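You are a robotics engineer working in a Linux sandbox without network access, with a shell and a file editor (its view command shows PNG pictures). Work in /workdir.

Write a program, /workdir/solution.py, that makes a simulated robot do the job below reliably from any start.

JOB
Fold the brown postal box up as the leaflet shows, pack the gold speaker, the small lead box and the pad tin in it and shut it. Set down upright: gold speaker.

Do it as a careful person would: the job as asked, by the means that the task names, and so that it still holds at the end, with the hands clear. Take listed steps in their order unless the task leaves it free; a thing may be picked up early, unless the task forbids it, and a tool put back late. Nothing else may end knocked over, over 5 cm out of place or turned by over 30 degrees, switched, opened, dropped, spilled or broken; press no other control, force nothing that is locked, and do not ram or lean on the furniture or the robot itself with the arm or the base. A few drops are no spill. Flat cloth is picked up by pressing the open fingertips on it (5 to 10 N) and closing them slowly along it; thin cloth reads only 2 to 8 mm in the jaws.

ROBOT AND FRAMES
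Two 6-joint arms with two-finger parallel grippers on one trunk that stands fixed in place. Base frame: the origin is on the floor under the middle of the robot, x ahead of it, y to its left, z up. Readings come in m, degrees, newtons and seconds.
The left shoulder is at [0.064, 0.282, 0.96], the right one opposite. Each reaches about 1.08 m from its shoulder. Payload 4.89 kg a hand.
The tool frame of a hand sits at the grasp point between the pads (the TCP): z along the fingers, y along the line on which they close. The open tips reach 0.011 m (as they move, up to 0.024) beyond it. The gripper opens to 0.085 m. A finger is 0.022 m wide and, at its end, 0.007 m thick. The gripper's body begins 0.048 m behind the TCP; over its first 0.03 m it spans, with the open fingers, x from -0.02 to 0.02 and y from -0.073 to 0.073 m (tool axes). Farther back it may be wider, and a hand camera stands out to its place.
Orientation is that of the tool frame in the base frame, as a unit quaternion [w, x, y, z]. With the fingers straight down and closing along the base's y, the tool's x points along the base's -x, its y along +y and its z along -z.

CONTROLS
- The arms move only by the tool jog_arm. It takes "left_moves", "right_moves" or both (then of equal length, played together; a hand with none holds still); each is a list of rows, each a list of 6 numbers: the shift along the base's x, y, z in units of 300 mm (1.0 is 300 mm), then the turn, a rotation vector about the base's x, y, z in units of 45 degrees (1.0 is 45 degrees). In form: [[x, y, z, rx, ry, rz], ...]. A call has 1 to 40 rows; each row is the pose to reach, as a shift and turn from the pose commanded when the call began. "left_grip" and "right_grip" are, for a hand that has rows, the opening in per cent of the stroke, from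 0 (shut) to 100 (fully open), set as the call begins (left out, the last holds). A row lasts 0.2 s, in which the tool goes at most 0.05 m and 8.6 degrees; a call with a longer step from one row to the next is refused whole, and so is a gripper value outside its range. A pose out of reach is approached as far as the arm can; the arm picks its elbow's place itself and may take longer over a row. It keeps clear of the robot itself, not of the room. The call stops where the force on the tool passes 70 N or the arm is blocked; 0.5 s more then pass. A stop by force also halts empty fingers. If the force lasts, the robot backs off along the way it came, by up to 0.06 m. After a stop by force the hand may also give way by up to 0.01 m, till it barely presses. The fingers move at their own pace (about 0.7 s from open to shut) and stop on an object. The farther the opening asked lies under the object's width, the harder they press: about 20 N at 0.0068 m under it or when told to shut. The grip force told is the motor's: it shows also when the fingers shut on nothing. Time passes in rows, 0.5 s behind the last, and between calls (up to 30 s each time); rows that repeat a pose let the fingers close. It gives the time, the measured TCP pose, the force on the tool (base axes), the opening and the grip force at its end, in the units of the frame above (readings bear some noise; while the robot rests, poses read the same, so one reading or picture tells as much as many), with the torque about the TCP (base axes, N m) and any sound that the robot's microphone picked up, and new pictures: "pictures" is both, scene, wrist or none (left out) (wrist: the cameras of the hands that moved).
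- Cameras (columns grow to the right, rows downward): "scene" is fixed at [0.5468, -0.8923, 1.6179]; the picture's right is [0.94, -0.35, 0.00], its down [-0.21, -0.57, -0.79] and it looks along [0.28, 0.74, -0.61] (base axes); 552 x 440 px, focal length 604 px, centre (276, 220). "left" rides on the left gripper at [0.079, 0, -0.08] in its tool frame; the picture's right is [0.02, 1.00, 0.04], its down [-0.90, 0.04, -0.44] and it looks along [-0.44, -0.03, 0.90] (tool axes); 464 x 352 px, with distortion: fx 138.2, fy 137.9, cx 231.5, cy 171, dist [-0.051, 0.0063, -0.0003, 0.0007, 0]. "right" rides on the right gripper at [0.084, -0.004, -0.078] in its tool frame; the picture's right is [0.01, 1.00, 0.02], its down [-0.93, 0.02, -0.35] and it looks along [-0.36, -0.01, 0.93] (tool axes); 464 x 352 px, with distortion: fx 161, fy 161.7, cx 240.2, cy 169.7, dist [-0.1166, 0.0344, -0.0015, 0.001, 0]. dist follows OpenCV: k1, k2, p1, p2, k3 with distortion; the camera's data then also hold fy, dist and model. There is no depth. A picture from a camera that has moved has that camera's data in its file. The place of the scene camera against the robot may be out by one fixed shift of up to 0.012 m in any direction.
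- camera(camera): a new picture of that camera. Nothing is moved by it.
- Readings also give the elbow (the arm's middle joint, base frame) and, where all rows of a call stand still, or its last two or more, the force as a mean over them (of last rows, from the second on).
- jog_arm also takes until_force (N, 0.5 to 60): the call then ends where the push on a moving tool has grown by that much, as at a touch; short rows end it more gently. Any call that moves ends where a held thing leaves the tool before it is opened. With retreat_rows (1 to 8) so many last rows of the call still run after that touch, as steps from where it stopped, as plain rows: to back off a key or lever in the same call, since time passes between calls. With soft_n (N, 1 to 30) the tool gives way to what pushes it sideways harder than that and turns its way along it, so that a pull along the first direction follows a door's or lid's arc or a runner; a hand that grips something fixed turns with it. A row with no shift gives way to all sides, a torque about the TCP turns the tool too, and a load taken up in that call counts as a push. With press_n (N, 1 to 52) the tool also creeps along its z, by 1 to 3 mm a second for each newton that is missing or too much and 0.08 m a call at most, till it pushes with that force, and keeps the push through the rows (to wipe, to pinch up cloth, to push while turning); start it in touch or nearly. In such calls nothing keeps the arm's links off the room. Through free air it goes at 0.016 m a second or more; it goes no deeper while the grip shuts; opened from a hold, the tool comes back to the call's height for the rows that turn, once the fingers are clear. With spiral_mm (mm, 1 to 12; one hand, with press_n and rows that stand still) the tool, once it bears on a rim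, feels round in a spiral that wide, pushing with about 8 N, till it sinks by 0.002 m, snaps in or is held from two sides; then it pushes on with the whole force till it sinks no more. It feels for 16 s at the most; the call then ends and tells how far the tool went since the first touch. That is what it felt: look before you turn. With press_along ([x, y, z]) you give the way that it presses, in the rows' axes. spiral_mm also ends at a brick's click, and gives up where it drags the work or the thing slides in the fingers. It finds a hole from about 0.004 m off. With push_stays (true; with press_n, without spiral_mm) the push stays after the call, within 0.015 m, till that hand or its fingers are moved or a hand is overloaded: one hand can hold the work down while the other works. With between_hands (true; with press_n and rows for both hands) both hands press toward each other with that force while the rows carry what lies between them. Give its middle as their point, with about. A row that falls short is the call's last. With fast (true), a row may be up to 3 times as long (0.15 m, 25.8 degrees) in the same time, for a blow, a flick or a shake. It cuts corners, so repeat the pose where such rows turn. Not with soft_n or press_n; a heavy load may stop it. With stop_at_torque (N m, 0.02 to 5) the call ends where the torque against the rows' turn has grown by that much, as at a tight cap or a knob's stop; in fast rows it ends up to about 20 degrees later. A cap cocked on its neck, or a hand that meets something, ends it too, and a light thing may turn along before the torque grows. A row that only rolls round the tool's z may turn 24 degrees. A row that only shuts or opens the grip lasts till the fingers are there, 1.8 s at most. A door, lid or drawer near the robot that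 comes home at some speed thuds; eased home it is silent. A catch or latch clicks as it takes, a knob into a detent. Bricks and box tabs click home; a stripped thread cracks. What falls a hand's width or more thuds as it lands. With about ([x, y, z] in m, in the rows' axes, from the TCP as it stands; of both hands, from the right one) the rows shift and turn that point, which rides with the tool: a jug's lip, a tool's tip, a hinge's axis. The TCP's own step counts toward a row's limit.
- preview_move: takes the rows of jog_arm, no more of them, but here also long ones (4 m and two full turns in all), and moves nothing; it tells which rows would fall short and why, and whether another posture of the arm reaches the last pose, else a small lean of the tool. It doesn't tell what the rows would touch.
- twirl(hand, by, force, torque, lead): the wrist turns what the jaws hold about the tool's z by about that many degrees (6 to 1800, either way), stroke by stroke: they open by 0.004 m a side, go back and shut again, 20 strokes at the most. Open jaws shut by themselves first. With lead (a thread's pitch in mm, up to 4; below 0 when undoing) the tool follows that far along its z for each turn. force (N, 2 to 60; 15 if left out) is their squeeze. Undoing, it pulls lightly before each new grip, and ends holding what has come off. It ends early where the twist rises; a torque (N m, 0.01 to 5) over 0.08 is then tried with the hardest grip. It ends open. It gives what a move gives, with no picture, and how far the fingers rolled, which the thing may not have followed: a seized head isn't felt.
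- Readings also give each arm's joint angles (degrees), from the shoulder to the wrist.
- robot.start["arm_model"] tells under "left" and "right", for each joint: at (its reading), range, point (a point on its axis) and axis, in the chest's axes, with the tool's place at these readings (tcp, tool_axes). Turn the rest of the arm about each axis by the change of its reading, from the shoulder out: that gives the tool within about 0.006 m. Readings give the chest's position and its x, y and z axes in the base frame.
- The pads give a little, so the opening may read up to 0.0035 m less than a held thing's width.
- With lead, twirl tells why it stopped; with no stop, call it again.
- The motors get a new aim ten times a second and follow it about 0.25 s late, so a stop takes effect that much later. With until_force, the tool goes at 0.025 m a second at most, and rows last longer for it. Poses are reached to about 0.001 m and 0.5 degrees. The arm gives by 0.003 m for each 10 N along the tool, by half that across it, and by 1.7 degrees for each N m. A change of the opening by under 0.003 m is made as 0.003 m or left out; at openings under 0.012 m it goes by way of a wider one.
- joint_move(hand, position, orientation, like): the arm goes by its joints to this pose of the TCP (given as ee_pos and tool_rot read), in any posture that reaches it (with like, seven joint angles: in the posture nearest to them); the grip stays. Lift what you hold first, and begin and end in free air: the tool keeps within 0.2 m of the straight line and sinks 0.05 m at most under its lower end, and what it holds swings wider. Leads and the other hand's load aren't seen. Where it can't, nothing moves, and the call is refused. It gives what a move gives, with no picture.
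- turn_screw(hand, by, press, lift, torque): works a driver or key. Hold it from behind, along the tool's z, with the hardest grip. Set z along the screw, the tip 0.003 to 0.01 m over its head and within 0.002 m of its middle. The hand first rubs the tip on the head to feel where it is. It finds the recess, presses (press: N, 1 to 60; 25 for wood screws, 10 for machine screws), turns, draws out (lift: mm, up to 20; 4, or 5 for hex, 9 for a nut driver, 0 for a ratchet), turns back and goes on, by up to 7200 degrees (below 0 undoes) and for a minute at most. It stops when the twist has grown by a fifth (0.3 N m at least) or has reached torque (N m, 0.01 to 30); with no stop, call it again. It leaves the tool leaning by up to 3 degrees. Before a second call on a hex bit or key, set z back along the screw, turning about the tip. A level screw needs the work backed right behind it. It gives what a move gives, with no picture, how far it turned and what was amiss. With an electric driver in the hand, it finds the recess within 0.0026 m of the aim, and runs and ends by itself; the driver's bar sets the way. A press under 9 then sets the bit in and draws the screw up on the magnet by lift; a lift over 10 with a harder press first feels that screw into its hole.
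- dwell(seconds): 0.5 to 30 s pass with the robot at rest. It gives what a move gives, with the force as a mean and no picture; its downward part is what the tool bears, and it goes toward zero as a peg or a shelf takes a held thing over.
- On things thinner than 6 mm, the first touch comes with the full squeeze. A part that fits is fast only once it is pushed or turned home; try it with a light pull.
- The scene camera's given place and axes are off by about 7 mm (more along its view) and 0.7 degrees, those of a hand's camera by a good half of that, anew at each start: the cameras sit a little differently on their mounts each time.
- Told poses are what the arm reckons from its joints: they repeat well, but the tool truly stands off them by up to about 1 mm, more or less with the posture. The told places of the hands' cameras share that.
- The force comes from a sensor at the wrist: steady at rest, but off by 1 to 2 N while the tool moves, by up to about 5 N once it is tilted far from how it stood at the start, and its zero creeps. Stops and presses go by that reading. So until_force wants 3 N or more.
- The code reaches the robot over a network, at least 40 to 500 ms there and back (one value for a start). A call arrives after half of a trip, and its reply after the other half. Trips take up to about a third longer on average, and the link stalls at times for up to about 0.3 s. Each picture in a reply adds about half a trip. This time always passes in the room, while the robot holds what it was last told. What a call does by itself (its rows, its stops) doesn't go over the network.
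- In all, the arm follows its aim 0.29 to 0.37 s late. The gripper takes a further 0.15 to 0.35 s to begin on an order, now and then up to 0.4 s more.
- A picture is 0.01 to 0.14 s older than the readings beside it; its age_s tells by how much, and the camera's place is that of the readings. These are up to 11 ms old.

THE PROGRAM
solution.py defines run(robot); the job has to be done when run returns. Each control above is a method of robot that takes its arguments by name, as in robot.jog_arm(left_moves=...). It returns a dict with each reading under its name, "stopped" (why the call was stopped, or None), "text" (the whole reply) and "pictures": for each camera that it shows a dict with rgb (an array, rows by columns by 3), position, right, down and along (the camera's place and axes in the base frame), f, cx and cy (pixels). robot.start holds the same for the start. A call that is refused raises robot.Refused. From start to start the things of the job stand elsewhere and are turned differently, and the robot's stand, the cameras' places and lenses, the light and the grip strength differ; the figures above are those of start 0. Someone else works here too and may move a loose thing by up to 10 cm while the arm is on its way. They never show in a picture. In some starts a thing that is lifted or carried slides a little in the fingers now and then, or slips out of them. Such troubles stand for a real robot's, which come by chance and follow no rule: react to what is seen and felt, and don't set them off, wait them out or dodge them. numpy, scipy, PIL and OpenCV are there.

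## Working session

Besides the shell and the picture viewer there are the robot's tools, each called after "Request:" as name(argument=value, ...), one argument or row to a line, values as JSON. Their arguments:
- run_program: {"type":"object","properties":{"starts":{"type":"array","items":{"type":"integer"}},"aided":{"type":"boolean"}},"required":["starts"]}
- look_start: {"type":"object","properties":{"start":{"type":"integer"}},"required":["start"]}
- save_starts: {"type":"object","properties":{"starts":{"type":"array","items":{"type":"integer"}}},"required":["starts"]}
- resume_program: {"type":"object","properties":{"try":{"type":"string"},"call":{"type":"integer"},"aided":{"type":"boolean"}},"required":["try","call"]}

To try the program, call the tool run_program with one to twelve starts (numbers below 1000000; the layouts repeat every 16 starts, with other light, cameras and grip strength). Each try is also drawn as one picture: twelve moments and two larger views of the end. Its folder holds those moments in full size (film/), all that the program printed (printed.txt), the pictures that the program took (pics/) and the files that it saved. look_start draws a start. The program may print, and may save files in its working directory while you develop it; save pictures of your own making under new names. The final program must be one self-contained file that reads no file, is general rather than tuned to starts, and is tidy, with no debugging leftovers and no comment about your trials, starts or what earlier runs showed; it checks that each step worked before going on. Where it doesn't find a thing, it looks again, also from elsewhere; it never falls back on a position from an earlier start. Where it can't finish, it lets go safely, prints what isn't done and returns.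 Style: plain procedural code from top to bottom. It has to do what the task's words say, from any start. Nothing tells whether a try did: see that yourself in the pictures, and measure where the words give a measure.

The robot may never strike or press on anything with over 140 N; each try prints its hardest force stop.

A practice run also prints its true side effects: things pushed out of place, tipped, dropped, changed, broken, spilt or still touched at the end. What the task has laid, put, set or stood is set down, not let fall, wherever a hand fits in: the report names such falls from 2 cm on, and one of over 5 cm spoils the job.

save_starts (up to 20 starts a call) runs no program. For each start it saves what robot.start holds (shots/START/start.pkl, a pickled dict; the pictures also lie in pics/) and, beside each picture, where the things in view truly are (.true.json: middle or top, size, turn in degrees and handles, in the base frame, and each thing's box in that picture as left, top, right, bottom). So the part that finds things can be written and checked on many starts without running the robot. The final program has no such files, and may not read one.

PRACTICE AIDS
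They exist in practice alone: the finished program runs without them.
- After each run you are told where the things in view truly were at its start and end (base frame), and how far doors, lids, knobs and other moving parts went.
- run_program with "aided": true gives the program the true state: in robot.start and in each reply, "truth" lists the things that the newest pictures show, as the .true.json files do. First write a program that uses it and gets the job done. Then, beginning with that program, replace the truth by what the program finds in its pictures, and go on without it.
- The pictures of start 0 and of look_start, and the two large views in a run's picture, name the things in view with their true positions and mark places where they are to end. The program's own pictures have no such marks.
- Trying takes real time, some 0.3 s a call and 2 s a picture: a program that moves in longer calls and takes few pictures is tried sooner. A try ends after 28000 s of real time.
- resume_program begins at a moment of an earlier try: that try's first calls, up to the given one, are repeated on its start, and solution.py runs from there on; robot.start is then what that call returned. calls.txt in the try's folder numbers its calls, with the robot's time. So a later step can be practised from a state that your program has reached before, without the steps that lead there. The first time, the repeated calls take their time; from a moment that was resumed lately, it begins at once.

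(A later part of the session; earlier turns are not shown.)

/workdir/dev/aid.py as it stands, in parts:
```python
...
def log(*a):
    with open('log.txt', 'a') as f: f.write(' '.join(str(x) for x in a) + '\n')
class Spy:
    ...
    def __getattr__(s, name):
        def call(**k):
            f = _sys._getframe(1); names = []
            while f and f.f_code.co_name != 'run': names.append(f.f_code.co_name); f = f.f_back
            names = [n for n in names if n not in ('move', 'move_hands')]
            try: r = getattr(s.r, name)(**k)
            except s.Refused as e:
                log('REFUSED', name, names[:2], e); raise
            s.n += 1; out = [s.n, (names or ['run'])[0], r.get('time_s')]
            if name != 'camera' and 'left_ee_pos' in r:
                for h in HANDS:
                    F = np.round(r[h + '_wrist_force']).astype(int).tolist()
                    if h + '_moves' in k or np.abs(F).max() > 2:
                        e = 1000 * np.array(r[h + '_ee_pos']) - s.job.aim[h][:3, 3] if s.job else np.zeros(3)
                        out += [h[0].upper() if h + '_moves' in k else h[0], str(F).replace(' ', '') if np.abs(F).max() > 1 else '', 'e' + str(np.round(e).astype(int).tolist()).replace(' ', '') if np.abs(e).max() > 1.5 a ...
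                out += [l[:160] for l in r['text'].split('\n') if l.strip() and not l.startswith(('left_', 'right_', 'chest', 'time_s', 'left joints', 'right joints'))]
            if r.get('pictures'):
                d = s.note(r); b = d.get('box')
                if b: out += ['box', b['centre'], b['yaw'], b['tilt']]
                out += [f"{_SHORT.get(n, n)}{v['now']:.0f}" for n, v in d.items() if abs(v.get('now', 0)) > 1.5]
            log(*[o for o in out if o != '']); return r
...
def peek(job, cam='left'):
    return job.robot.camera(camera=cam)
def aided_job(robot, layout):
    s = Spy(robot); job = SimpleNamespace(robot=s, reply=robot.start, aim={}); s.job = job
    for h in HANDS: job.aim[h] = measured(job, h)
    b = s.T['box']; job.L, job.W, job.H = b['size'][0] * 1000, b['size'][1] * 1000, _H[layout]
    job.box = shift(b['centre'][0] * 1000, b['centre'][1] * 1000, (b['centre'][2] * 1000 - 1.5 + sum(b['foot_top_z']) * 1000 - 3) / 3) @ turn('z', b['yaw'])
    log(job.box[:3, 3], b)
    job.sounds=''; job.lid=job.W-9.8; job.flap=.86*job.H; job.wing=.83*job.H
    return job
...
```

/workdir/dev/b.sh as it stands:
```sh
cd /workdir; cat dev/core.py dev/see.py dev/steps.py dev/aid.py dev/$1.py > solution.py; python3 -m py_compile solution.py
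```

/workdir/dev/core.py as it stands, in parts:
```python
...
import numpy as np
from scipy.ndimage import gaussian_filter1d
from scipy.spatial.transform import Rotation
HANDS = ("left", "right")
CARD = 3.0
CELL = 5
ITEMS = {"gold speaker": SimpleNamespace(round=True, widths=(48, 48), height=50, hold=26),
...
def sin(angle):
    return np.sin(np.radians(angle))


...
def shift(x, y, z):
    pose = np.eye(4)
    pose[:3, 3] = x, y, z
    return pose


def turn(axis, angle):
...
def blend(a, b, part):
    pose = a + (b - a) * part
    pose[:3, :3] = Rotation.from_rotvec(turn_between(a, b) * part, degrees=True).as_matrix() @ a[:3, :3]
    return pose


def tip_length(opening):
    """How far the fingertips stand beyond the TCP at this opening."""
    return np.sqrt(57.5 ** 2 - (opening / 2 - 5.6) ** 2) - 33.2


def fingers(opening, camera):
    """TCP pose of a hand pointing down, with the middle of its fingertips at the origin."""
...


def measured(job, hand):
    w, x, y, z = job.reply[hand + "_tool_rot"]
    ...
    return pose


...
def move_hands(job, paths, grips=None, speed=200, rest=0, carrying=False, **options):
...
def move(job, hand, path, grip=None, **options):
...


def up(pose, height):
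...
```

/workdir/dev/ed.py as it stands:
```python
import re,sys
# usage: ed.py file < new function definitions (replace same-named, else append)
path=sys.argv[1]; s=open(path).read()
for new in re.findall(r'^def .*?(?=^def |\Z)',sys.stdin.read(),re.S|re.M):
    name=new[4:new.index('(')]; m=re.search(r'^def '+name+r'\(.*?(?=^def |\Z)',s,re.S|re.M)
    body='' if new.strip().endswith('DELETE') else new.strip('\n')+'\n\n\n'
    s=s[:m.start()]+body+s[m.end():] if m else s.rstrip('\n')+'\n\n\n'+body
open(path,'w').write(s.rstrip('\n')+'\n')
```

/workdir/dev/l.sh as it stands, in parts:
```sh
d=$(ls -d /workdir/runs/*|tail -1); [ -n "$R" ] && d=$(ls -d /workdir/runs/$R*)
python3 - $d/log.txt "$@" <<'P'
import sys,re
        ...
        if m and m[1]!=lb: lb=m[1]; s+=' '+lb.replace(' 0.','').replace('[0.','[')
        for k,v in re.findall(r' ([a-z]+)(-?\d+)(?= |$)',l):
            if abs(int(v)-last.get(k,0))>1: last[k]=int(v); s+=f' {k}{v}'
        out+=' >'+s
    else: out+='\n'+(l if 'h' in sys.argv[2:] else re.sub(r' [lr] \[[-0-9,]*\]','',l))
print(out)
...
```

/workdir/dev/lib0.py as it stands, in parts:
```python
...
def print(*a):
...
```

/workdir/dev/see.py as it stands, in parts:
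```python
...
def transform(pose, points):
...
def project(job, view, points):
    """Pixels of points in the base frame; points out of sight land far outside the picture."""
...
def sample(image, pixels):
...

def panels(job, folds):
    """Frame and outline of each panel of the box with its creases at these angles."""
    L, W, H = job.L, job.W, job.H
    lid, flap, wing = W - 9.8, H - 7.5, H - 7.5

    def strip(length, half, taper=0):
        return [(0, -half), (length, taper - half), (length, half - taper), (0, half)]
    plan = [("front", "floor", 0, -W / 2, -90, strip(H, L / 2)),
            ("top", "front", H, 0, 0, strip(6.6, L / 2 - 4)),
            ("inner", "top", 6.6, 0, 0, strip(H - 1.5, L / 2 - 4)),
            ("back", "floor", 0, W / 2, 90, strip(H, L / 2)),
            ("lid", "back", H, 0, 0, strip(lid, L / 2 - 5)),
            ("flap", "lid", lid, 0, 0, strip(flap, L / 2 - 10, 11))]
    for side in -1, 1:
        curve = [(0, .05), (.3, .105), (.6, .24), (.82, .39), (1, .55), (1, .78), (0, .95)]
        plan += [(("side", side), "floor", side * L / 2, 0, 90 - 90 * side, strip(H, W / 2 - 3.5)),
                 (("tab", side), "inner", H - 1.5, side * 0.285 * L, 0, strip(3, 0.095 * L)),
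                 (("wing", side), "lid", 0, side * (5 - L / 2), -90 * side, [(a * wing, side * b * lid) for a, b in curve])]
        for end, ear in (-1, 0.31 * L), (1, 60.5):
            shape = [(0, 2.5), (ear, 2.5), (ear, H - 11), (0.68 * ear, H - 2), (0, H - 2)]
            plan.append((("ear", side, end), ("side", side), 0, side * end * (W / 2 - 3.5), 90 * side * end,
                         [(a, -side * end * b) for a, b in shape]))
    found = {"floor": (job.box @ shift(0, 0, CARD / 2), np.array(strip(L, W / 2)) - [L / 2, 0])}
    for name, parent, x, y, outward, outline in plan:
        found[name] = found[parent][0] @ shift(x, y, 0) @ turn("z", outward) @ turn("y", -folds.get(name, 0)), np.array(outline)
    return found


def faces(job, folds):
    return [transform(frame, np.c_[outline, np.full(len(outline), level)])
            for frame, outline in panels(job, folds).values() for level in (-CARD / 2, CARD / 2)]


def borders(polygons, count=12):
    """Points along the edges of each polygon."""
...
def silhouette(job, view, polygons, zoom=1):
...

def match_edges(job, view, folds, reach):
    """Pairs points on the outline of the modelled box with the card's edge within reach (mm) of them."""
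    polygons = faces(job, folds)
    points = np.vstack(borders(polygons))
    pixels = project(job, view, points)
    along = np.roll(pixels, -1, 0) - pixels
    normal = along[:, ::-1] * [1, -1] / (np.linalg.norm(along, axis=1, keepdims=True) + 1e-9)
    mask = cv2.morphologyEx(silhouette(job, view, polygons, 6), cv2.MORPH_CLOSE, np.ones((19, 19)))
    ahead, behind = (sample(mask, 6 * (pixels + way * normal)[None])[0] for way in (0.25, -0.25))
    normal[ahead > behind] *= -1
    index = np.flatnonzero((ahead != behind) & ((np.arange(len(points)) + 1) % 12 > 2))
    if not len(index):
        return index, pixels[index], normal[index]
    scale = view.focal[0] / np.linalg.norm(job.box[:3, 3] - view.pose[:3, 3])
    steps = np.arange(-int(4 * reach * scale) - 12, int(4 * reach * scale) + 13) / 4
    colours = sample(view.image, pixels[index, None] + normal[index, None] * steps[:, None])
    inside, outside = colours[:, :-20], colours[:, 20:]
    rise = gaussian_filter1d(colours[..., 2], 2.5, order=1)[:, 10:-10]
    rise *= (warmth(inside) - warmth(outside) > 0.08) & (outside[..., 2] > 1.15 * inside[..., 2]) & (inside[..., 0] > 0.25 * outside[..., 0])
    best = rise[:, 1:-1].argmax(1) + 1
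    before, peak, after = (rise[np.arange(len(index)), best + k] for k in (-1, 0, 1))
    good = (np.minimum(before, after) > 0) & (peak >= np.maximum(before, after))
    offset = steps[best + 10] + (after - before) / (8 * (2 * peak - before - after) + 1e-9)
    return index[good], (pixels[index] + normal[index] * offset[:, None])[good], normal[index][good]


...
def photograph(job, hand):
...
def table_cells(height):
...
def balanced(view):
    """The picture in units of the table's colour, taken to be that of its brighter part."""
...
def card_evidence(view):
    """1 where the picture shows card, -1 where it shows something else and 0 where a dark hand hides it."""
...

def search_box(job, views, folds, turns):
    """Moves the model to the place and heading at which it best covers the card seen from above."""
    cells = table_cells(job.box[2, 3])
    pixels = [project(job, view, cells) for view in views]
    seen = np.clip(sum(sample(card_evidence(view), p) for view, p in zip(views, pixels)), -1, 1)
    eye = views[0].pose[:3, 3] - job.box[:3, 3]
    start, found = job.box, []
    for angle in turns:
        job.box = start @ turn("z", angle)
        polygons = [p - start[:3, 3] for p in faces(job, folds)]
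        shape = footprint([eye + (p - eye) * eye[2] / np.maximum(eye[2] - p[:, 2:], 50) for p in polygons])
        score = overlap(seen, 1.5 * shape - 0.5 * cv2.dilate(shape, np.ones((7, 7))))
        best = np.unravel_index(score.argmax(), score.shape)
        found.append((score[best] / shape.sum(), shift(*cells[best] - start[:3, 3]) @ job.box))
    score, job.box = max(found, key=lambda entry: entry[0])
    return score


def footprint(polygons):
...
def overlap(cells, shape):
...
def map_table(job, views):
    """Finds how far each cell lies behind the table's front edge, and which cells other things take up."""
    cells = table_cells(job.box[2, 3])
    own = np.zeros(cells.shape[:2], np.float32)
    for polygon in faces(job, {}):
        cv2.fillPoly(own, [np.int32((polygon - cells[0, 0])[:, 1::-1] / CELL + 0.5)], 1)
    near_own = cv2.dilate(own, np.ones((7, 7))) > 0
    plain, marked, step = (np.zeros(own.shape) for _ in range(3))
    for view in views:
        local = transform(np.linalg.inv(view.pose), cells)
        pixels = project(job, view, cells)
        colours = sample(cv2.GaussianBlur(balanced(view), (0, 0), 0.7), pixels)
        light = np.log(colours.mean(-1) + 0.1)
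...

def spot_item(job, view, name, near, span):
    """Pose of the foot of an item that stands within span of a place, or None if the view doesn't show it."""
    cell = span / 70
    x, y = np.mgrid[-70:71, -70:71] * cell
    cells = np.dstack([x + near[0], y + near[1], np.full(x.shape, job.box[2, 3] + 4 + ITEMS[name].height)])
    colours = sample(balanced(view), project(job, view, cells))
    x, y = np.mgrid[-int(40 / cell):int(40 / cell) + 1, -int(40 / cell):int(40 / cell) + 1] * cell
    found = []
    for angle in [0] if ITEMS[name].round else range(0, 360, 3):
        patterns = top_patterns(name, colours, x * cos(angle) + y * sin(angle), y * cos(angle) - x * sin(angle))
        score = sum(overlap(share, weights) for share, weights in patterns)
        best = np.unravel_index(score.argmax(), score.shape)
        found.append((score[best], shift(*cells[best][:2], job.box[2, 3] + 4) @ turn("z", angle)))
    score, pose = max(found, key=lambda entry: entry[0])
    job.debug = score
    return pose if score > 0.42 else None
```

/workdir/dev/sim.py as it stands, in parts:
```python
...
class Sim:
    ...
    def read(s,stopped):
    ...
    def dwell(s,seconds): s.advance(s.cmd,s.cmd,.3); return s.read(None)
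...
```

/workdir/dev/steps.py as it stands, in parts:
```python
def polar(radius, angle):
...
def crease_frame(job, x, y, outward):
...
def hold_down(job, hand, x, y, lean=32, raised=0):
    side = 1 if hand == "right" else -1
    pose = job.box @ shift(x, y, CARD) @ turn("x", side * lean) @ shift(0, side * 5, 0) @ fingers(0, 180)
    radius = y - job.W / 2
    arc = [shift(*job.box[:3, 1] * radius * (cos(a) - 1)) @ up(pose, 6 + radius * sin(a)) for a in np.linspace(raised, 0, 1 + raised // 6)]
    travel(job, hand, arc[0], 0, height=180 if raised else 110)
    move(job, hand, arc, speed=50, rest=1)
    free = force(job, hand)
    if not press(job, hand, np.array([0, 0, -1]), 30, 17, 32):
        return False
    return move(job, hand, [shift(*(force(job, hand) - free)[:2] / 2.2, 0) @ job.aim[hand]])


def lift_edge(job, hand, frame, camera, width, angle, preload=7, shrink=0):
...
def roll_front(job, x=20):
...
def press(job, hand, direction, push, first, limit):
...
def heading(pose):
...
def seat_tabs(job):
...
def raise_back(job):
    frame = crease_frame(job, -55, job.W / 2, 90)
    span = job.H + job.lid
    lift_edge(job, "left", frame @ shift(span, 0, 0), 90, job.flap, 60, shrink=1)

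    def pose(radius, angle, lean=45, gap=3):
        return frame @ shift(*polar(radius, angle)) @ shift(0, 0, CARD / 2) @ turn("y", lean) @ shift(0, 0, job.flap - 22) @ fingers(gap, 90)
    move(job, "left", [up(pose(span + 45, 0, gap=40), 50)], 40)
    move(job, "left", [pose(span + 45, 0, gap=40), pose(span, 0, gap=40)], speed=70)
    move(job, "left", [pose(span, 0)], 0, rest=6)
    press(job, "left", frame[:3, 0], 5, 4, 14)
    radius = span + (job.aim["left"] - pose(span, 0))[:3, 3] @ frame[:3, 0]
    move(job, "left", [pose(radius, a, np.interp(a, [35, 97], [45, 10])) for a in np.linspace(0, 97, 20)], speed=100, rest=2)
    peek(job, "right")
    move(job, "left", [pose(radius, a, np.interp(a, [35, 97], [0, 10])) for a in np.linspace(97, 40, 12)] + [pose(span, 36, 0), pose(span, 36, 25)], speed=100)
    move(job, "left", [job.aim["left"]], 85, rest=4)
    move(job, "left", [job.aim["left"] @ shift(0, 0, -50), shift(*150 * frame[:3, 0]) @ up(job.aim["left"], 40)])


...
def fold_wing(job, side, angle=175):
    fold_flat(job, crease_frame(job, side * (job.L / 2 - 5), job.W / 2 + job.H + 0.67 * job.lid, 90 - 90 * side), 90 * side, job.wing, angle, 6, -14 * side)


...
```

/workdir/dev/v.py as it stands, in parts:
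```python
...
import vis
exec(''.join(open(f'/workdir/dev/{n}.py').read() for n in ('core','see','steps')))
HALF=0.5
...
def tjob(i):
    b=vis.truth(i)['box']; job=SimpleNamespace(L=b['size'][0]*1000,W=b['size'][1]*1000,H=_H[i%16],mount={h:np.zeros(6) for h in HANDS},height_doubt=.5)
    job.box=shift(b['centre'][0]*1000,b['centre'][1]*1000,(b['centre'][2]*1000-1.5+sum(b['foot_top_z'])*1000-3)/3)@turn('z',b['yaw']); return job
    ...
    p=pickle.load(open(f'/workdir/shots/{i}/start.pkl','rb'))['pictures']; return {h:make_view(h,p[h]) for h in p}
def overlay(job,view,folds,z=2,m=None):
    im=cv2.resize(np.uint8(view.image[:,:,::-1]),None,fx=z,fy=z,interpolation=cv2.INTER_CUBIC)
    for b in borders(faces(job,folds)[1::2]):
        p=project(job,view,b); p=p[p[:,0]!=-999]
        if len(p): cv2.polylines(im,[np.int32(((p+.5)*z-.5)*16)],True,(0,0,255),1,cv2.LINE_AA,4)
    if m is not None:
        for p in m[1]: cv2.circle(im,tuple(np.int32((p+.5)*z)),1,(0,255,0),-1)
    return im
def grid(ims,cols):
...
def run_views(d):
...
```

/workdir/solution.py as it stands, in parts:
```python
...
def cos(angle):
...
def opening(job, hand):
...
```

```bash
cd /workdir && cp dev/see.py dev/see_v1.py && cp dev/steps.py dev/steps_v2.py && cp dev/core.py dev/core_v1.py && python3 - <<'P'
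import re
s=open('dev/see.py').read()
s=s.replace(' - HALF)',' - 0.5)').replace('panels(job, folds)','panels(job)').replace('faces(job, folds)','faces(job)').replace('faces(job, {})','faces(job)').replace('-folds.get','-job.folds.get')
s=s.replace('view, folds, reach','view, reach').replace('views, folds, turns','views, turns').replace(' with its creases at these angles',' as it is folded now')
s=s.replace('''    L, W, H = job.L, job.W, job.H
    lid, flap, wing = W - 9.8, H - 7.5, H - 7.5
''','''    L, W, H, lid, flap = job.L, job.W, job.H, job.lid, job.flap
''').replace('a * wing','a * flap')
open('dev/see.py','w').write(s)
s=open('dev/steps.py').read().replace('job.wing','job.flap')
open('dev/steps.py','w').write(s)
s=open('dev/core.py').read().replace('CARD = 3.0\n','SHOULDERS = {"left": np.array([60, 420, 960]), "right": np.array([60, -420, 960])}\nCARD = 3.0\n')
open('dev/core.py','w').write(s)
P
python3 dev/ed.py dev/see.py <<'P'
def fit_box(job, views, loose=(), height_doubt=0):
    """Fits the box's place and loose creases to the views; with a height_doubt, also its size and the camera mounts."""
    def misfit(change):
        values = start.copy()
        values[free] += change * spread[free]
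        job.box = shift(*values[:3]) @ turn("z", values[3])
        set_size(job, *values[4:7])
        job.mount = {"left": values[7:13], "right": values[13:19]}
        job.folds.update(zip(loose, values[19:]))
        points = np.vstack(borders(faces(job)))
        return np.concatenate([((project(job, view, points[index]) - seen) * normal).sum(1)
                               for view, (index, seen, normal) in zip(views, matches)])
    start = np.r_[job.box[:3, 3], heading(job.box), job.L, job.W, job.H, job.mount["left"], job.mount["right"],
                  [job.folds.get(name, 0) for name in loose]]
    spread = np.r_[15, 15, height_doubt, 5, (height_doubt > 0) * np.array([15, 15, 5] + [3, 3, 4, .4, .4, .4] * 2), [12] * len(loose)]
    free = spread > 0
    change = np.zeros(free.sum())
    for reach in 24, 12, 6, 4, 3:
        matches = [match_edges(job, view, reach) for view in views]
        errors = misfit(change)
        slopes = np.transpose([(misfit(change + step) - errors) / 0.01 for step in 0.01 * np.eye(len(change))])
        origin = errors - slopes @ change
        for tolerance in np.geomspace(reach / 3, 0.7, 5):
            weighted = slopes.T / (1 + (errors / tolerance) ** 2)
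            change = np.linalg.solve(weighted @ slopes + np.eye(len(change)), -weighted @ origin)
            errors = origin + slopes @ change
        errors = misfit(change)
    return np.sum(np.abs(errors) < 1)
def set_size(job, length, width, height):
    job.L, job.W, job.H = length, width, height
    job.lid, job.flap = width - 9.8, height - 7.5
def read_fold(job, view, name, expected):
    """The angle of a crease at which the modelled box best covers the card in the view."""
    evidence, scores = card_evidence(view), {}
    for angle in range(0, 130, 5):
        job.folds[name] = angle
        scores[angle] = np.sum(silhouette(job, view, faces(job)) * evidence) - abs(angle - expected) / 2
    job.folds[name] = max(scores, key=scores.get)
    return job.folds[name]
def apart(a, b):
    """The farthest that a point near the box lies from itself in these two poses."""
    return np.linalg.norm((a - b)[:2, 3]) + 100 * np.linalg.norm((a - b)[:2, 0])
def locate(job, views, loose=()):
    """Finds the box anew and tells how far it has moved."""
    before = job.box
    search_box(job, views, range(-45, 46, 3))
    fit_box(job, views, loose)
    return apart(before, job.box)
P
python3 dev/ed.py dev/core.py <<'P'
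def wrist(hand, pose):
    return transform(pose, [0, 0, -242]) - SHOULDERS[hand]
def spare_reach(hand, pose):
    x, y, z = wrist(hand, pose)
    return 820 - np.hypot(np.hypot(x, y) - 105, z)
def wrist_roll(hand, pose):
    x, y, _ = wrist(hand, pose)
    pan = np.arctan2(y, x) + np.sign(SHOULDERS[hand][1]) * np.arcsin(133 / max(133, np.hypot(x, y)))
    return (heading(pose) - np.degrees(pan)) % 360 - 180
def leaning(hand, point, lean):
    """A frame at the point whose upright leans toward the hand's shoulder."""
    x, y, _ = point - SHOULDERS[hand]
    away = turn("z", np.degrees(np.arctan2(y, x)))
    return shift(*point) @ away @ turn("y", -lean) @ away.T
def lookout(hand, point, camera=180):
    """Pose of an open hand at the point, or as near to it as the arm reaches."""
    pose = shift(*point) @ fingers(85, camera)
    while spare_reach(hand, pose) < 30:
        pose = shift(*-0.02 * wrist(hand, pose)[:2], 0) @ pose
    return pose
P
python3 dev/ed.py dev/steps.py <<'P'
def travel(job, hand, pose, grip=None, height=110, then=(), **options):
    """Goes to the pose by way of a height above the table, rolling the wrist the way that it can."""
    level = job.box[2, 3] + height + 24
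    start, goal = (up(p, max(0, level - p[2, 3])) for p in (job.aim[hand], pose))
    if job.aim[hand][2, 3] < level and not move(job, hand, [start], carrying=options.get("carrying")) and options.get("carrying"):
        return False
    roll = wrist_roll(hand, goal) - wrist_roll(hand, start)
    middle = blend(start @ turn("z", -roll / 2), goal @ turn("z", roll / 2), 0.5)
    return move(job, hand, [middle, goal, pose, *then], grip, **options)
def push_over(job, frame, camera, width, angle, lean=10, tilt=0, begin=12, rest=4):
    def pose(a):
        point = polar(width, a) + polar(CARD / 2, a - 90) - polar(14, max(a, 90 - lean)) + [0, 0, CARD / 2]
        point[2] = max(point[2], 12 * sin(lean)) + 11 * abs(sin(tilt))
        return frame @ shift(*point) @ turn("y", lean) @ turn("x", tilt) @ shift(6.5, 0, 0) @ fingers(0, camera)
    start = shift(*(3 + 25 * sin(lean)) * frame[:3, 0]) @ pose(begin)
    travel(job, "left", start @ shift(0, 0, -45), 0, height=0 if begin < 30 else 110, rest=4)
    move(job, "left", [start] + [pose(a) for a in np.linspace(begin + 3, angle, 16)], speed=100, rest=rest)
    move(job, "left", [pose(a) for a in np.linspace(angle, min(60, angle / 2.5), 7)[1:]])
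def fold_flat(job, frame, camera, width, angle, lean=10, tilt=0, rest=4):
    lift_edge(job, "left", frame, camera, width, 55)
    push_over(job, frame, camera, width, angle, lean, tilt, rest=rest)
def side_frame(job, side):
    return crease_frame(job, side * job.L / 2, job.W / 2 - 30, 90 - 90 * side)
def fold_side(job, side, angle=167):
    fold_flat(job, side_frame(job, side), 90 * side, job.H, angle, rest=15)
def fold_flap(job, angle=103):
    push_over(job, crease_frame(job, -45, job.W / 2 + job.H + job.lid, 90), 90, job.flap, angle, 30)
P
cat > dev/flow.py <<'P'


def park(job):
    move_hands(job, {hand: [up(job.aim[hand], 0)] for hand in HANDS})


def find_blank(job):
    for x in 580, 700, 460:
        move_hands(job, {hand: [lookout(hand, [*job.aim[hand][:2, 3], 1100]), lookout(hand, [x, y, 1100], 270)]
                         for hand, y in zip(HANDS, (480, -140))}, dict.fromkeys(HANDS, 85), rest=1)
        views = [photograph(job, hand) for hand in HANDS]
        move_hands(job, {"left": [lookout("left", [x, 170, 1100], 270)], "right": [lookout("right", [450, -250, 1100])]}, rest=1)
        views.append(photograph(job, "left"))
        job.box, job.mount = shift(x, 170, 750), dict.fromkeys(HANDS, np.zeros(6))
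        set_size(job, 200, 130, 61)
        if search_box(job, views, range(0, 360, 5)) > 0.45 and fit_box(job, views, height_doubt=20) > 200:
            map_table(job, views)
            return True
    return False


def crowding(job, pivot, angle, margin):
    """For each cell: how much the box would crowd other things, the robot or the table's edge with its pivot there."""
    polygons = [transform(turn("z", angle) @ np.linalg.inv(pivot), polygon) for polygon in faces(job)]
    clearance = CELL * cv2.distanceTransform(1 - job.taken, cv2.DIST_L2, 5)
    nearest = table_cells(0)[..., 0] + np.vstack(polygons)[:, 0].min()
    return (overlap(np.clip(1 - clearance / margin, 0, 1) ** 2, footprint(polygons)) * margin
            + np.maximum(0, 200 - nearest) ** 2 + np.maximum(0, job.L / 2 + 12 - job.depth) ** 2)


def awkwardness(job, pivot):
    """For each cell: how bad a place to work at it is for the pivot of the box."""
    x, y, _ = np.moveaxis(table_cells(0) - (np.linalg.inv(job.box) @ pivot)[:3, 3], -1, 0)
    return crowding(job, pivot, 0, 50) + np.hypot(x - 520, y - 140) + np.maximum(0, 510 - x) ** 2 / 4


def plan_drag(job, pivot):
    """Poses by which the pivot of the flat box gets to a good place to work at, with the lid to the left."""
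    cells = table_cells(job.box[2, 3])
    angles = [heading(pivot)] * 8 + list(np.linspace(heading(pivot), 0, 2 + int(abs(heading(pivot)) / 5))) + [0] * 8
    strides = np.sum(np.mgrid[-3:4, -3:4] ** 2, axis=0) ** 0.7
    totals = [100 * np.linalg.norm(cells - pivot[:3, 3], axis=-1) ** 2]
    for angle in angles:
        totals.append(grey_erosion(totals[-1], structure=-strides) + crowding(job, pivot, angle, 25) / 10)
    i, j = np.unravel_index(np.argmin(totals.pop() + 3 * awkwardness(job, pivot)), job.depth.shape)
    path = []
    for angle, total in zip(angles[::-1], totals[::-1]):
        path.insert(0, shift(*cells[i, j]) @ turn("z", angle))
        di, dj = np.unravel_index(np.argmin(total[i - 3:i + 4, j - 3:j + 4] + strides), strides.shape)
        i, j = i + di - 3, j + dj - 3
    return [pose for before, pose in zip([pivot] + path, path) if apart(before, pose) > 0]


def drag(job, pivot, path):
    """Presses a fingertip of each hand on the flat box and takes it along the path."""
    motions = [pose @ np.linalg.inv(pivot) for pose in [pivot] + path]
    swing = heading(motions[-1])
    tips = {}
    for hand, y in zip(HANDS, (110, -110)):
        point = pivot[:3, 3] + transform(turn("z", -swing / 2), [0, y, CARD])
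        for lean in range(0, 40, 5):
            tips[hand] = up(leaning(hand, point, lean) @ fingers(0, 180 - swing / 2), 12 + 12 * sin(lean))
            if min(spare_reach(hand, up(motion @ tips[hand], 110)) for motion in motions) > 15:
                break
    move_hands(job, {hand: [up(tips[hand], 110), tips[hand]] for hand in HANDS}, dict.fromkeys(HANDS, 0), rest=2)
    pressed = all(press(job, hand, DOWN, 10, 13, 30) for hand in HANDS)
    if pressed and locate(job, [photograph(job, hand) for hand in HANDS]) < 20:
        move_hands(job, {hand: [motion @ job.aim[hand] for motion in motions] for hand in HANDS}, speed=70, rest=1)
        job.box = motions[-1] @ job.box
    move_hands(job, {hand: [up(job.aim[hand], 60), above_box(job, hand, 0, y, 200)] for hand, y in zip(HANDS, (170, -70))},
               rest=1)


def above_box(job, hand, x, y, height, camera=180):
    point = transform(job.box, [0, 55, 0]) + [x, y - 55, height]
    return lookout(hand, point, camera)


def calibrate(job):
    """Feels the height of the flat box, then measures it and the cameras' mounts from several sides."""
    move_hands(job, {"left": [above_box(job, "left", 0, 260, 200, 90)], "right": [above_box(job, "right", 0, -30, 180, 270)]},
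               dict.fromkeys(HANDS, 85), rest=1)
    views = [photograph(job, hand) for hand in HANDS]
    move_hands(job, {"left": [above_box(job, "left", 0, 60, 230, 90)], "right": [above_box(job, "right", -60, -200, 200)]}, rest=1)
    views += [photograph(job, hand) for hand in HANDS]
    for y, height, camera in (100, 230, 180), (40, 150, 270), (0, 170, 180):
        move(job, "left", [above_box(job, "left", 0, y, height, camera)], rest=1)
        views.append(photograph(job, "left"))
    move(job, "left", [job.box @ shift(0, 0, 15) @ fingers(0, 180)], 0, rest=3)
    if not press(job, "left", DOWN, 8, 12, 28):
        return False
    job.box = up(job.box, measured(job, "left")[2, 3] - tip_length(0) - CARD - job.box[2, 3])
    move(job, "left", [up(job.aim["left"], 40), above_box(job, "left", 0, 120, 170)])
    return fit_box(job, views, height_doubt=0.5) > 400


def lay_ready(job):
    """Brings the flat box to where both hands can work on it, measures it and holds it down."""
    for _ in range(8):
        pivot = job.box @ shift(0, 55, 0)
        path = plan_drag(job, pivot)
        if abs(heading(pivot)) > 3 or apart(pivot, path[-1]) > 15:
            strokes = 1 + abs(heading(pivot)) // 90
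            drag(job, pivot, [pose for pose in path if abs(heading(pose)) >= abs(heading(pivot)) * (1 - 1 / strokes)])
            locate(job, [photograph(job, hand) for hand in HANDS])
            continue
        before = job.box
        if calibrate(job) and hold_down(job, "right", 0, 20 - job.W / 2):
            measured_box = job.box
            if locate(job, [photograph(job, "left")]) < 6 and apart(before, measured_box) < 15:
                job.box = measured_box
                return True
        move(job, "right", [up(job.aim["right"], 100)])
        if not find_blank(job):
            break
    return False
P
sed -i 's/from scipy.ndimage import gaussian_filter1d/from scipy.ndimage import gaussian_filter1d, grey_erosion/; s/^CARD = 3.0/DOWN = np.array([0, 0, -1])\nCARD = 3.0/' dev/core.py
sed -i 's/np.array(\[0, 0, -1\])/DOWN/' dev/steps.py
sed -i "s/for n in ('core','see','steps')/for n in ('core','see','steps','flow')/; s/,height_doubt=.5)/,folds={}); set_size(job,job.L,job.W,job.H)/; s/faces(job,folds)/faces(job)/; s/def overlay(job,view,folds,/def overlay(job,view,/" dev/v.py
cat > tmp/v6.py <<'P'
exec(open('/workdir/dev/v.py').read())
ims=[]
for i in (0,2,7,9,12,14):
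    job=tjob(i); V=run_views(f'034_start{i}')[:3]; map_table(job,V); t=time.time()
    pivot=job.box@shift(0,55,0); path=plan_drag(job,pivot); print(i,len(path),pivot[:2,3],(path[-1]@shift(0,-55,0))[:2,3],round(time.time()-t,1))
    C=table_cells(job.box[2,3]); R=[sample(balanced(v),project(job,v,C)) for v in V]; Y=C[...,1:2]
    im=np.uint8(np.clip(200*np.where(Y>320,R[0],np.where(Y>0,R[2],R[1])),0,255))[:,:,::-1].copy()
    im[job.taken>0,2]=255; im[job.taken>0,:2]//=2; im[abs(job.depth)<3]=(0,255,0)
    sw=np.zeros(im.shape[:2],np.uint8)
    for p in path:
        job.box=p@shift(0,-55,0)
        for f in faces(job): cv2.fillPoly(sw,[np.int32((f-C[0,0])[:,1::-1]/CELL+.5)],1)
    im[sw>0,2]//=2
    for f in faces(job): cv2.polylines(im,[np.int32((f-C[0,0])[:,1::-1]/CELL+.5)],True,(0,0,0))
    cv2.polylines(im,[np.int32((np.array([p[:3,3] for p in path])-C[0,0])[:,1::-1]/CELL+.5)],False,(255,255,255))
    ims.append(cv2.resize(im[::-1,::-1],None,fx=1.5,fy=1.5))
grid(ims,3)
P
python3 tmp/v6.py && echo OK
```

```text
0 17 [825.24 294.85] [740. 245.] 0.3
2 27 [586.46 156.35] [520. 160.] 0.5
7 42 [585.81 151.32] [600. 195.] 0.6
9 14 [795.55 219.16] [725. 170.] 0.2
12 28 [471.7  241.25] [510. 295.] 0.5
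14 24 [433.79 197.79] [515. 210.] 0.4
OK
```

View /workdir/tmp/a.png

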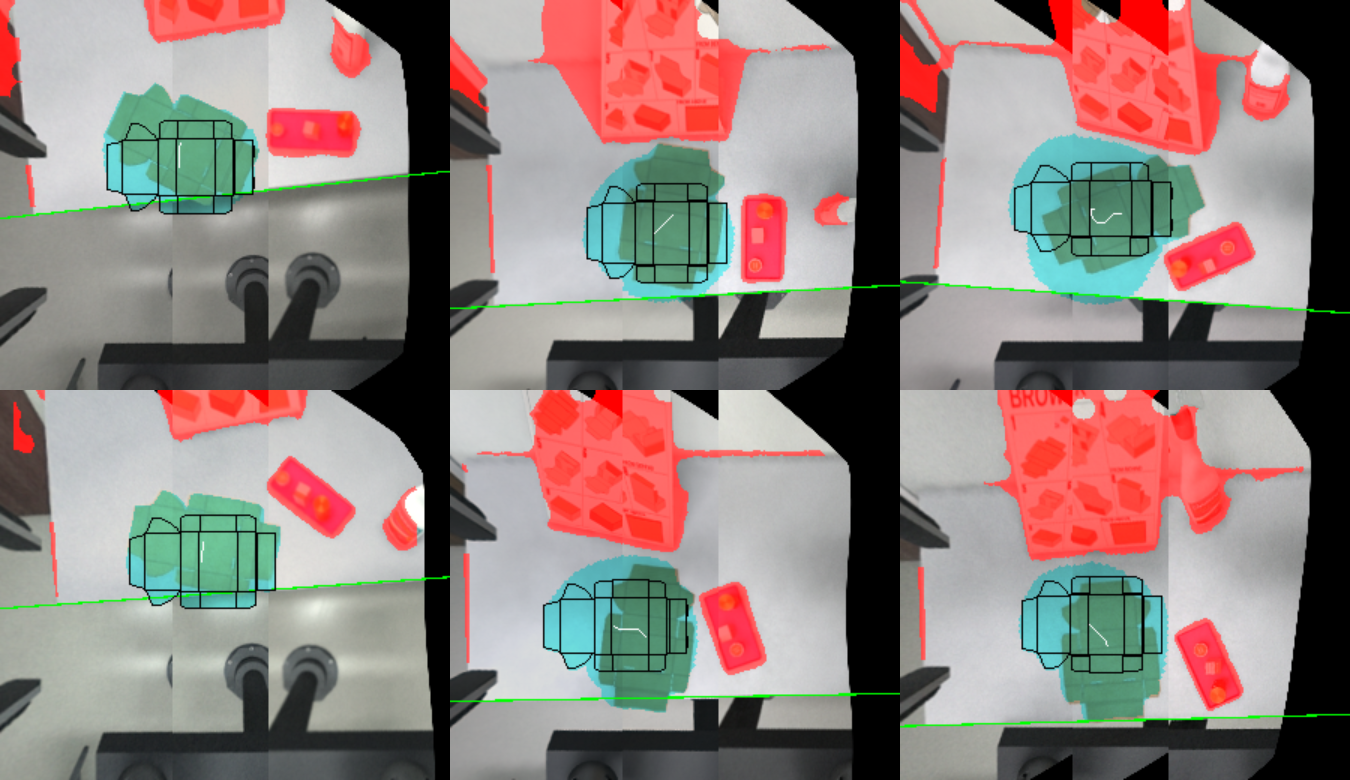

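```bash
cd /workdir && python3 dev/ed.py dev/steps.py <<'P'
def fold_flat(): DELETE
def fold_side(): DELETE
def fold_wing(): DELETE
def fold_flap(): DELETE
def fold_ear(job, side, end):
    hinge = job.box @ shift(side * job.L / 2, end * (job.W / 2 - 3.5), 0) @ turn("y", side * 6) @ shift(0, 0, job.H - 23)

    def pose(angle, gap, lead=11):
        return (hinge @ turn("z", end * (90 + side * angle)) @ shift(job.H - 17, 0, 0)
                @ fingers(gap, 90 - 90 * side * end + end * side * lead * abs(cos(angle))))
    travel(job, "left", pose(-20, 56, 0), 56)
    move(job, "left", [pose(-15, 8)], 8, speed=20, rest=2)
    move(job, "left", [pose(a, 8) for a in np.linspace(-15, 157, 26)], rest=2)
    move(job, "left", [pose(a, 8, 0) for a in np.linspace(150, 85, 10)])
    move(job, "left", [pose(85, 3, 0)], 0, rest=4)
    caught = opening(job, "left") > 1.5
    move(job, "left", [pose(82, 8, 0)], 18, rest=3)
    return caught
P
python3 dev/ed.py dev/flow.py <<'P'
def park(): DELETE
def look_down(job, hand, x, y, height, camera):
    travel(job, hand, above_box(job, hand, x, y, height, camera), rest=1)
    return photograph(job, hand)
def fold_panel(job, name, frame, camera, width, angle, lean=10, tilt=0):
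    """Overbends a panel to this angle, and looks whether it stays up when let go."""
    expected = 0.55 * angle - 10
    for _ in range(3):
        now = job.folds.get(name, 0)
        if now < 12:
            lift_edge(job, "left", frame, camera, width, 55)
        push_over(job, frame, camera, width, angle, lean, tilt, begin=max(12, now - 25), rest=10 if angle > 150 else 4)
        view = look_down(job, "left", 0, (frame - job.box)[1, 3] - (140 if name == "flap" else 20), 160, 90)
        if read_fold(job, view, name, expected) > expected - 20:
            return True
    return False
def raise_sides(job):
    return all(fold_panel(job, ("side", side), side_frame(job, side), 90 * side, job.H, 166) for side in (-1, 1))
def turn_ears_in(job):
    for end in 1, -1:
        if end < 0 and not hold_down(job, "right", 0, 12 - job.W / 2 - 2 * job.H, 25):
            return False
        for side in end, -end:
            if not (fold_ear(job, side, end) or fold_ear(job, side, end)):
                return False
            job.folds["ear", side, end] = 81
            peek(job)
    for side in 1, -1:
        push_over(job, side_frame(job, side), 90 * side, job.H, 95, begin=55)
        job.folds["side", side] = 85
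    peek(job)
    return hold_down(job, "left", 0, job.W / 2 - 15, 38)
def lock_front(job):
    locate(job, [look_down(job, "right", 0, -110, 150, 0)], list(job.folds))
    rolled = roll_front(job)
    peek(job)
    if not (rolled and seat_tabs(job)):
        return False
    peek(job)
    job.folds.update(front=90, top=90, inner=90)
    return True
P
cat > dev/main.py <<'P'


def run(robot):
    job = SimpleNamespace(robot=robot, reply=robot.start, sounds="", folds={})
    job.aim = {hand: measured(job, hand) for hand in HANDS}
    steps = [("find the flat box", find_blank), ("lay it ready", lay_ready), ("raise the sides", raise_sides),
             ("turn the ears in", turn_ears_in), ("roll and lock the front wall", lock_front)]
    steps = dev_steps(job, steps)
    try:
        while steps and steps[0][1](job):
            steps.pop(0)
    except robot.Refused as refusal:
        print("The robot refused a move:", refusal)
    if steps:
        print("Not done:", ", ".join(name for name, _ in steps))
P
python3 - <<'P'
s=open('/workdir/dev/aid.py').read()
s=s[:s.index('def aided_job')]
s=s.replace("if b: out += ['box', b['centre'], b['yaw'], b['tilt']]","if b: out += ['box', _err(s.job), b['tilt']]")
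s+='''def _err(job):
    b = job.robot.T.get('box')
    if not b or not hasattr(job, 'box'): return '[]'
    return '[%.0f,%.0f,%.0f,%.1f]' % (*(job.box[:3, 3] + [0, 0, 1.5] - 1000 * np.array(b['centre'])), heading(job.box) - b['yaw'])
def _wrap(name, show):
    f = globals()[name]
    def g(job, *a, **k):
        r = f(job, *a, **k); log('#', name, show(job, r, *a)); return r
    globals()[name] = g
def _item(job, r, view, name, *a):
    t = job.robot.T.get(name)
    if r is None or t is None: return f'{name} {r if r is None else r[:3, 3].round()}'
    return f"{name} {(r[:2, 3] - 1000 * np.array(t['centre'][:2])).round()} {(heading(r) - t['yaw'] + 180) % 360 - 180:.0f}"
_wrap('fit_box', lambda job, r, *a: f'{r} {_err(job)} {job.L:.1f} {job.W:.1f} {job.H:.1f} ' + ','.join('%.0f' % v for v in job.folds.values()))
_wrap('search_box', lambda job, r, *a: f'{r:.2f} {_err(job)}')
_wrap('read_fold', lambda job, r, *a: f'{a[1]} {r}')
_wrap('spot_item', _item)
def dev_steps(job, steps):
    import pickle, base64
    job.robot = Spy(job.robot); job.robot.job = job; first = 0
    if _STATE:
        first, job.robot.n, state = pickle.loads(base64.b64decode(_STATE)); vars(job).update(state)
        if 'left_ee_pos' not in job.reply: job.reply = job.robot.dwell(seconds=.5)
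    def wrapped(k, name, f):
        def g(job):
            log('==', k, name, 'call', job.robot.n)
            pickle.dump((k, job.robot.n, {a: b for a, b in vars(job).items() if a not in ('robot', 'reply')}), open(f'state{k}.pkl', 'wb'))
            if k >= _STOP: return False
            return f(job)
        return name, g
    return [wrapped(k, *s) for k, s in enumerate(steps + [('end', lambda job: True)])][first:]
'''
open('/workdir/dev/aid.py','w').write(s)
P
cat > dev/b.py <<'P'
"""b.py [stop] [run step] : dev build"""
import sys,pickle,base64,glob,py_compile
a=sys.argv[1:]; s=''.join(open(f'/workdir/dev/{n}.py').read() for n in ('core','see','steps','flow','main','aid')); st=None
if len(a)>1:
    raw=open(f'/workdir/runs/{a[1]}/state{a[2]}.pkl','rb').read(); k,n,d=pickle.loads(raw); print('resume',a[1],'call',n)
    import numpy as np,zlib
    st=base64.b64encode(zlib.compress(pickle.dumps((k,n,{**d,'depth':np.int16(d['depth'])}))))
s=s.replace('pickle.loads(base64.b64decode(_STATE))',"pickle.loads(__import__('zlib').decompress(base64.b64decode(_STATE)))")
open('/workdir/solution.py','w').write(s+f'_STOP = {a[0] if a else 99}\n_STATE = {st}\n'); py_compile.compile('/workdir/solution.py',doraise=True)
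P
cat > dev/l.py <<'P'
"""l.py run[_startN] [from_step [to_step]] [s]: compact log; s = summary only"""
import sys,re,glob
a=[x for x in sys.argv[2:] if x.isdigit()]; lo=int(a[0]) if a else 0; hi=int(a[1]) if len(a)>1 else 99; brief='s' in sys.argv
for d in sorted(glob.glob(f'/workdir/runs/{sys.argv[1]}'+('' if 'start' in sys.argv[1] else '_*'))):
    last={}; lb=None; out='\n##### '+d.split('/')[-1]; k=0; prev=''
    for l in open(d+'/log.txt'):
        l=l.rstrip(); add=''
        if l.startswith('=='): k=int(l.split()[1]); add='\n'+l; prev=''
        elif l.startswith('#'): add=' #'+l[2:].replace('search_box','S').replace('fit_box','F').replace('read_fold','R').replace('spot_item','I').replace("'",'')
        elif ' None ' in l or l.endswith('None'):
            m=re.search(r'box (\[.*?\] \S+)',l); s=''
            if m and m[1]!=lb: lb=m[1]; s+=' '+re.sub(' 0$','',lb)
            for n,v in re.findall(r' ([a-z]+)(-?\d+)(?= |$)',l):
                if abs(int(v)-last.get(n,0))>1: last[n]=int(v); s+=f' {n}{v}'
            add=' >'+s if s else ''
        else:
            w=l.split(); odd=re.search('stopped|short|heard|reach|REFUSED|left the',l); big=max([abs(int(v)) for f in re.findall(r'[LRlr] \[([-0-9,]*)\]',l) for v in f.split(',')]+[0])
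            if odd or big>42 or not brief and (w[1]!='travel' or re.search(r'[LR] \[[-0-9,]*([6-9]|\d\d)',l)):
                t=l if 'h' in sys.argv[2:] else re.sub(r' [lr] \[[-0-9,]*\]','',l)
                add=('; '+' '.join(t.split()[3:]) if w[1]==prev and not odd else '\n'+t); prev=w[1]
        if lo<=k<=hi: out+=add
    print(out)
P
python3 dev/b.py
```

```text
(no output)
```

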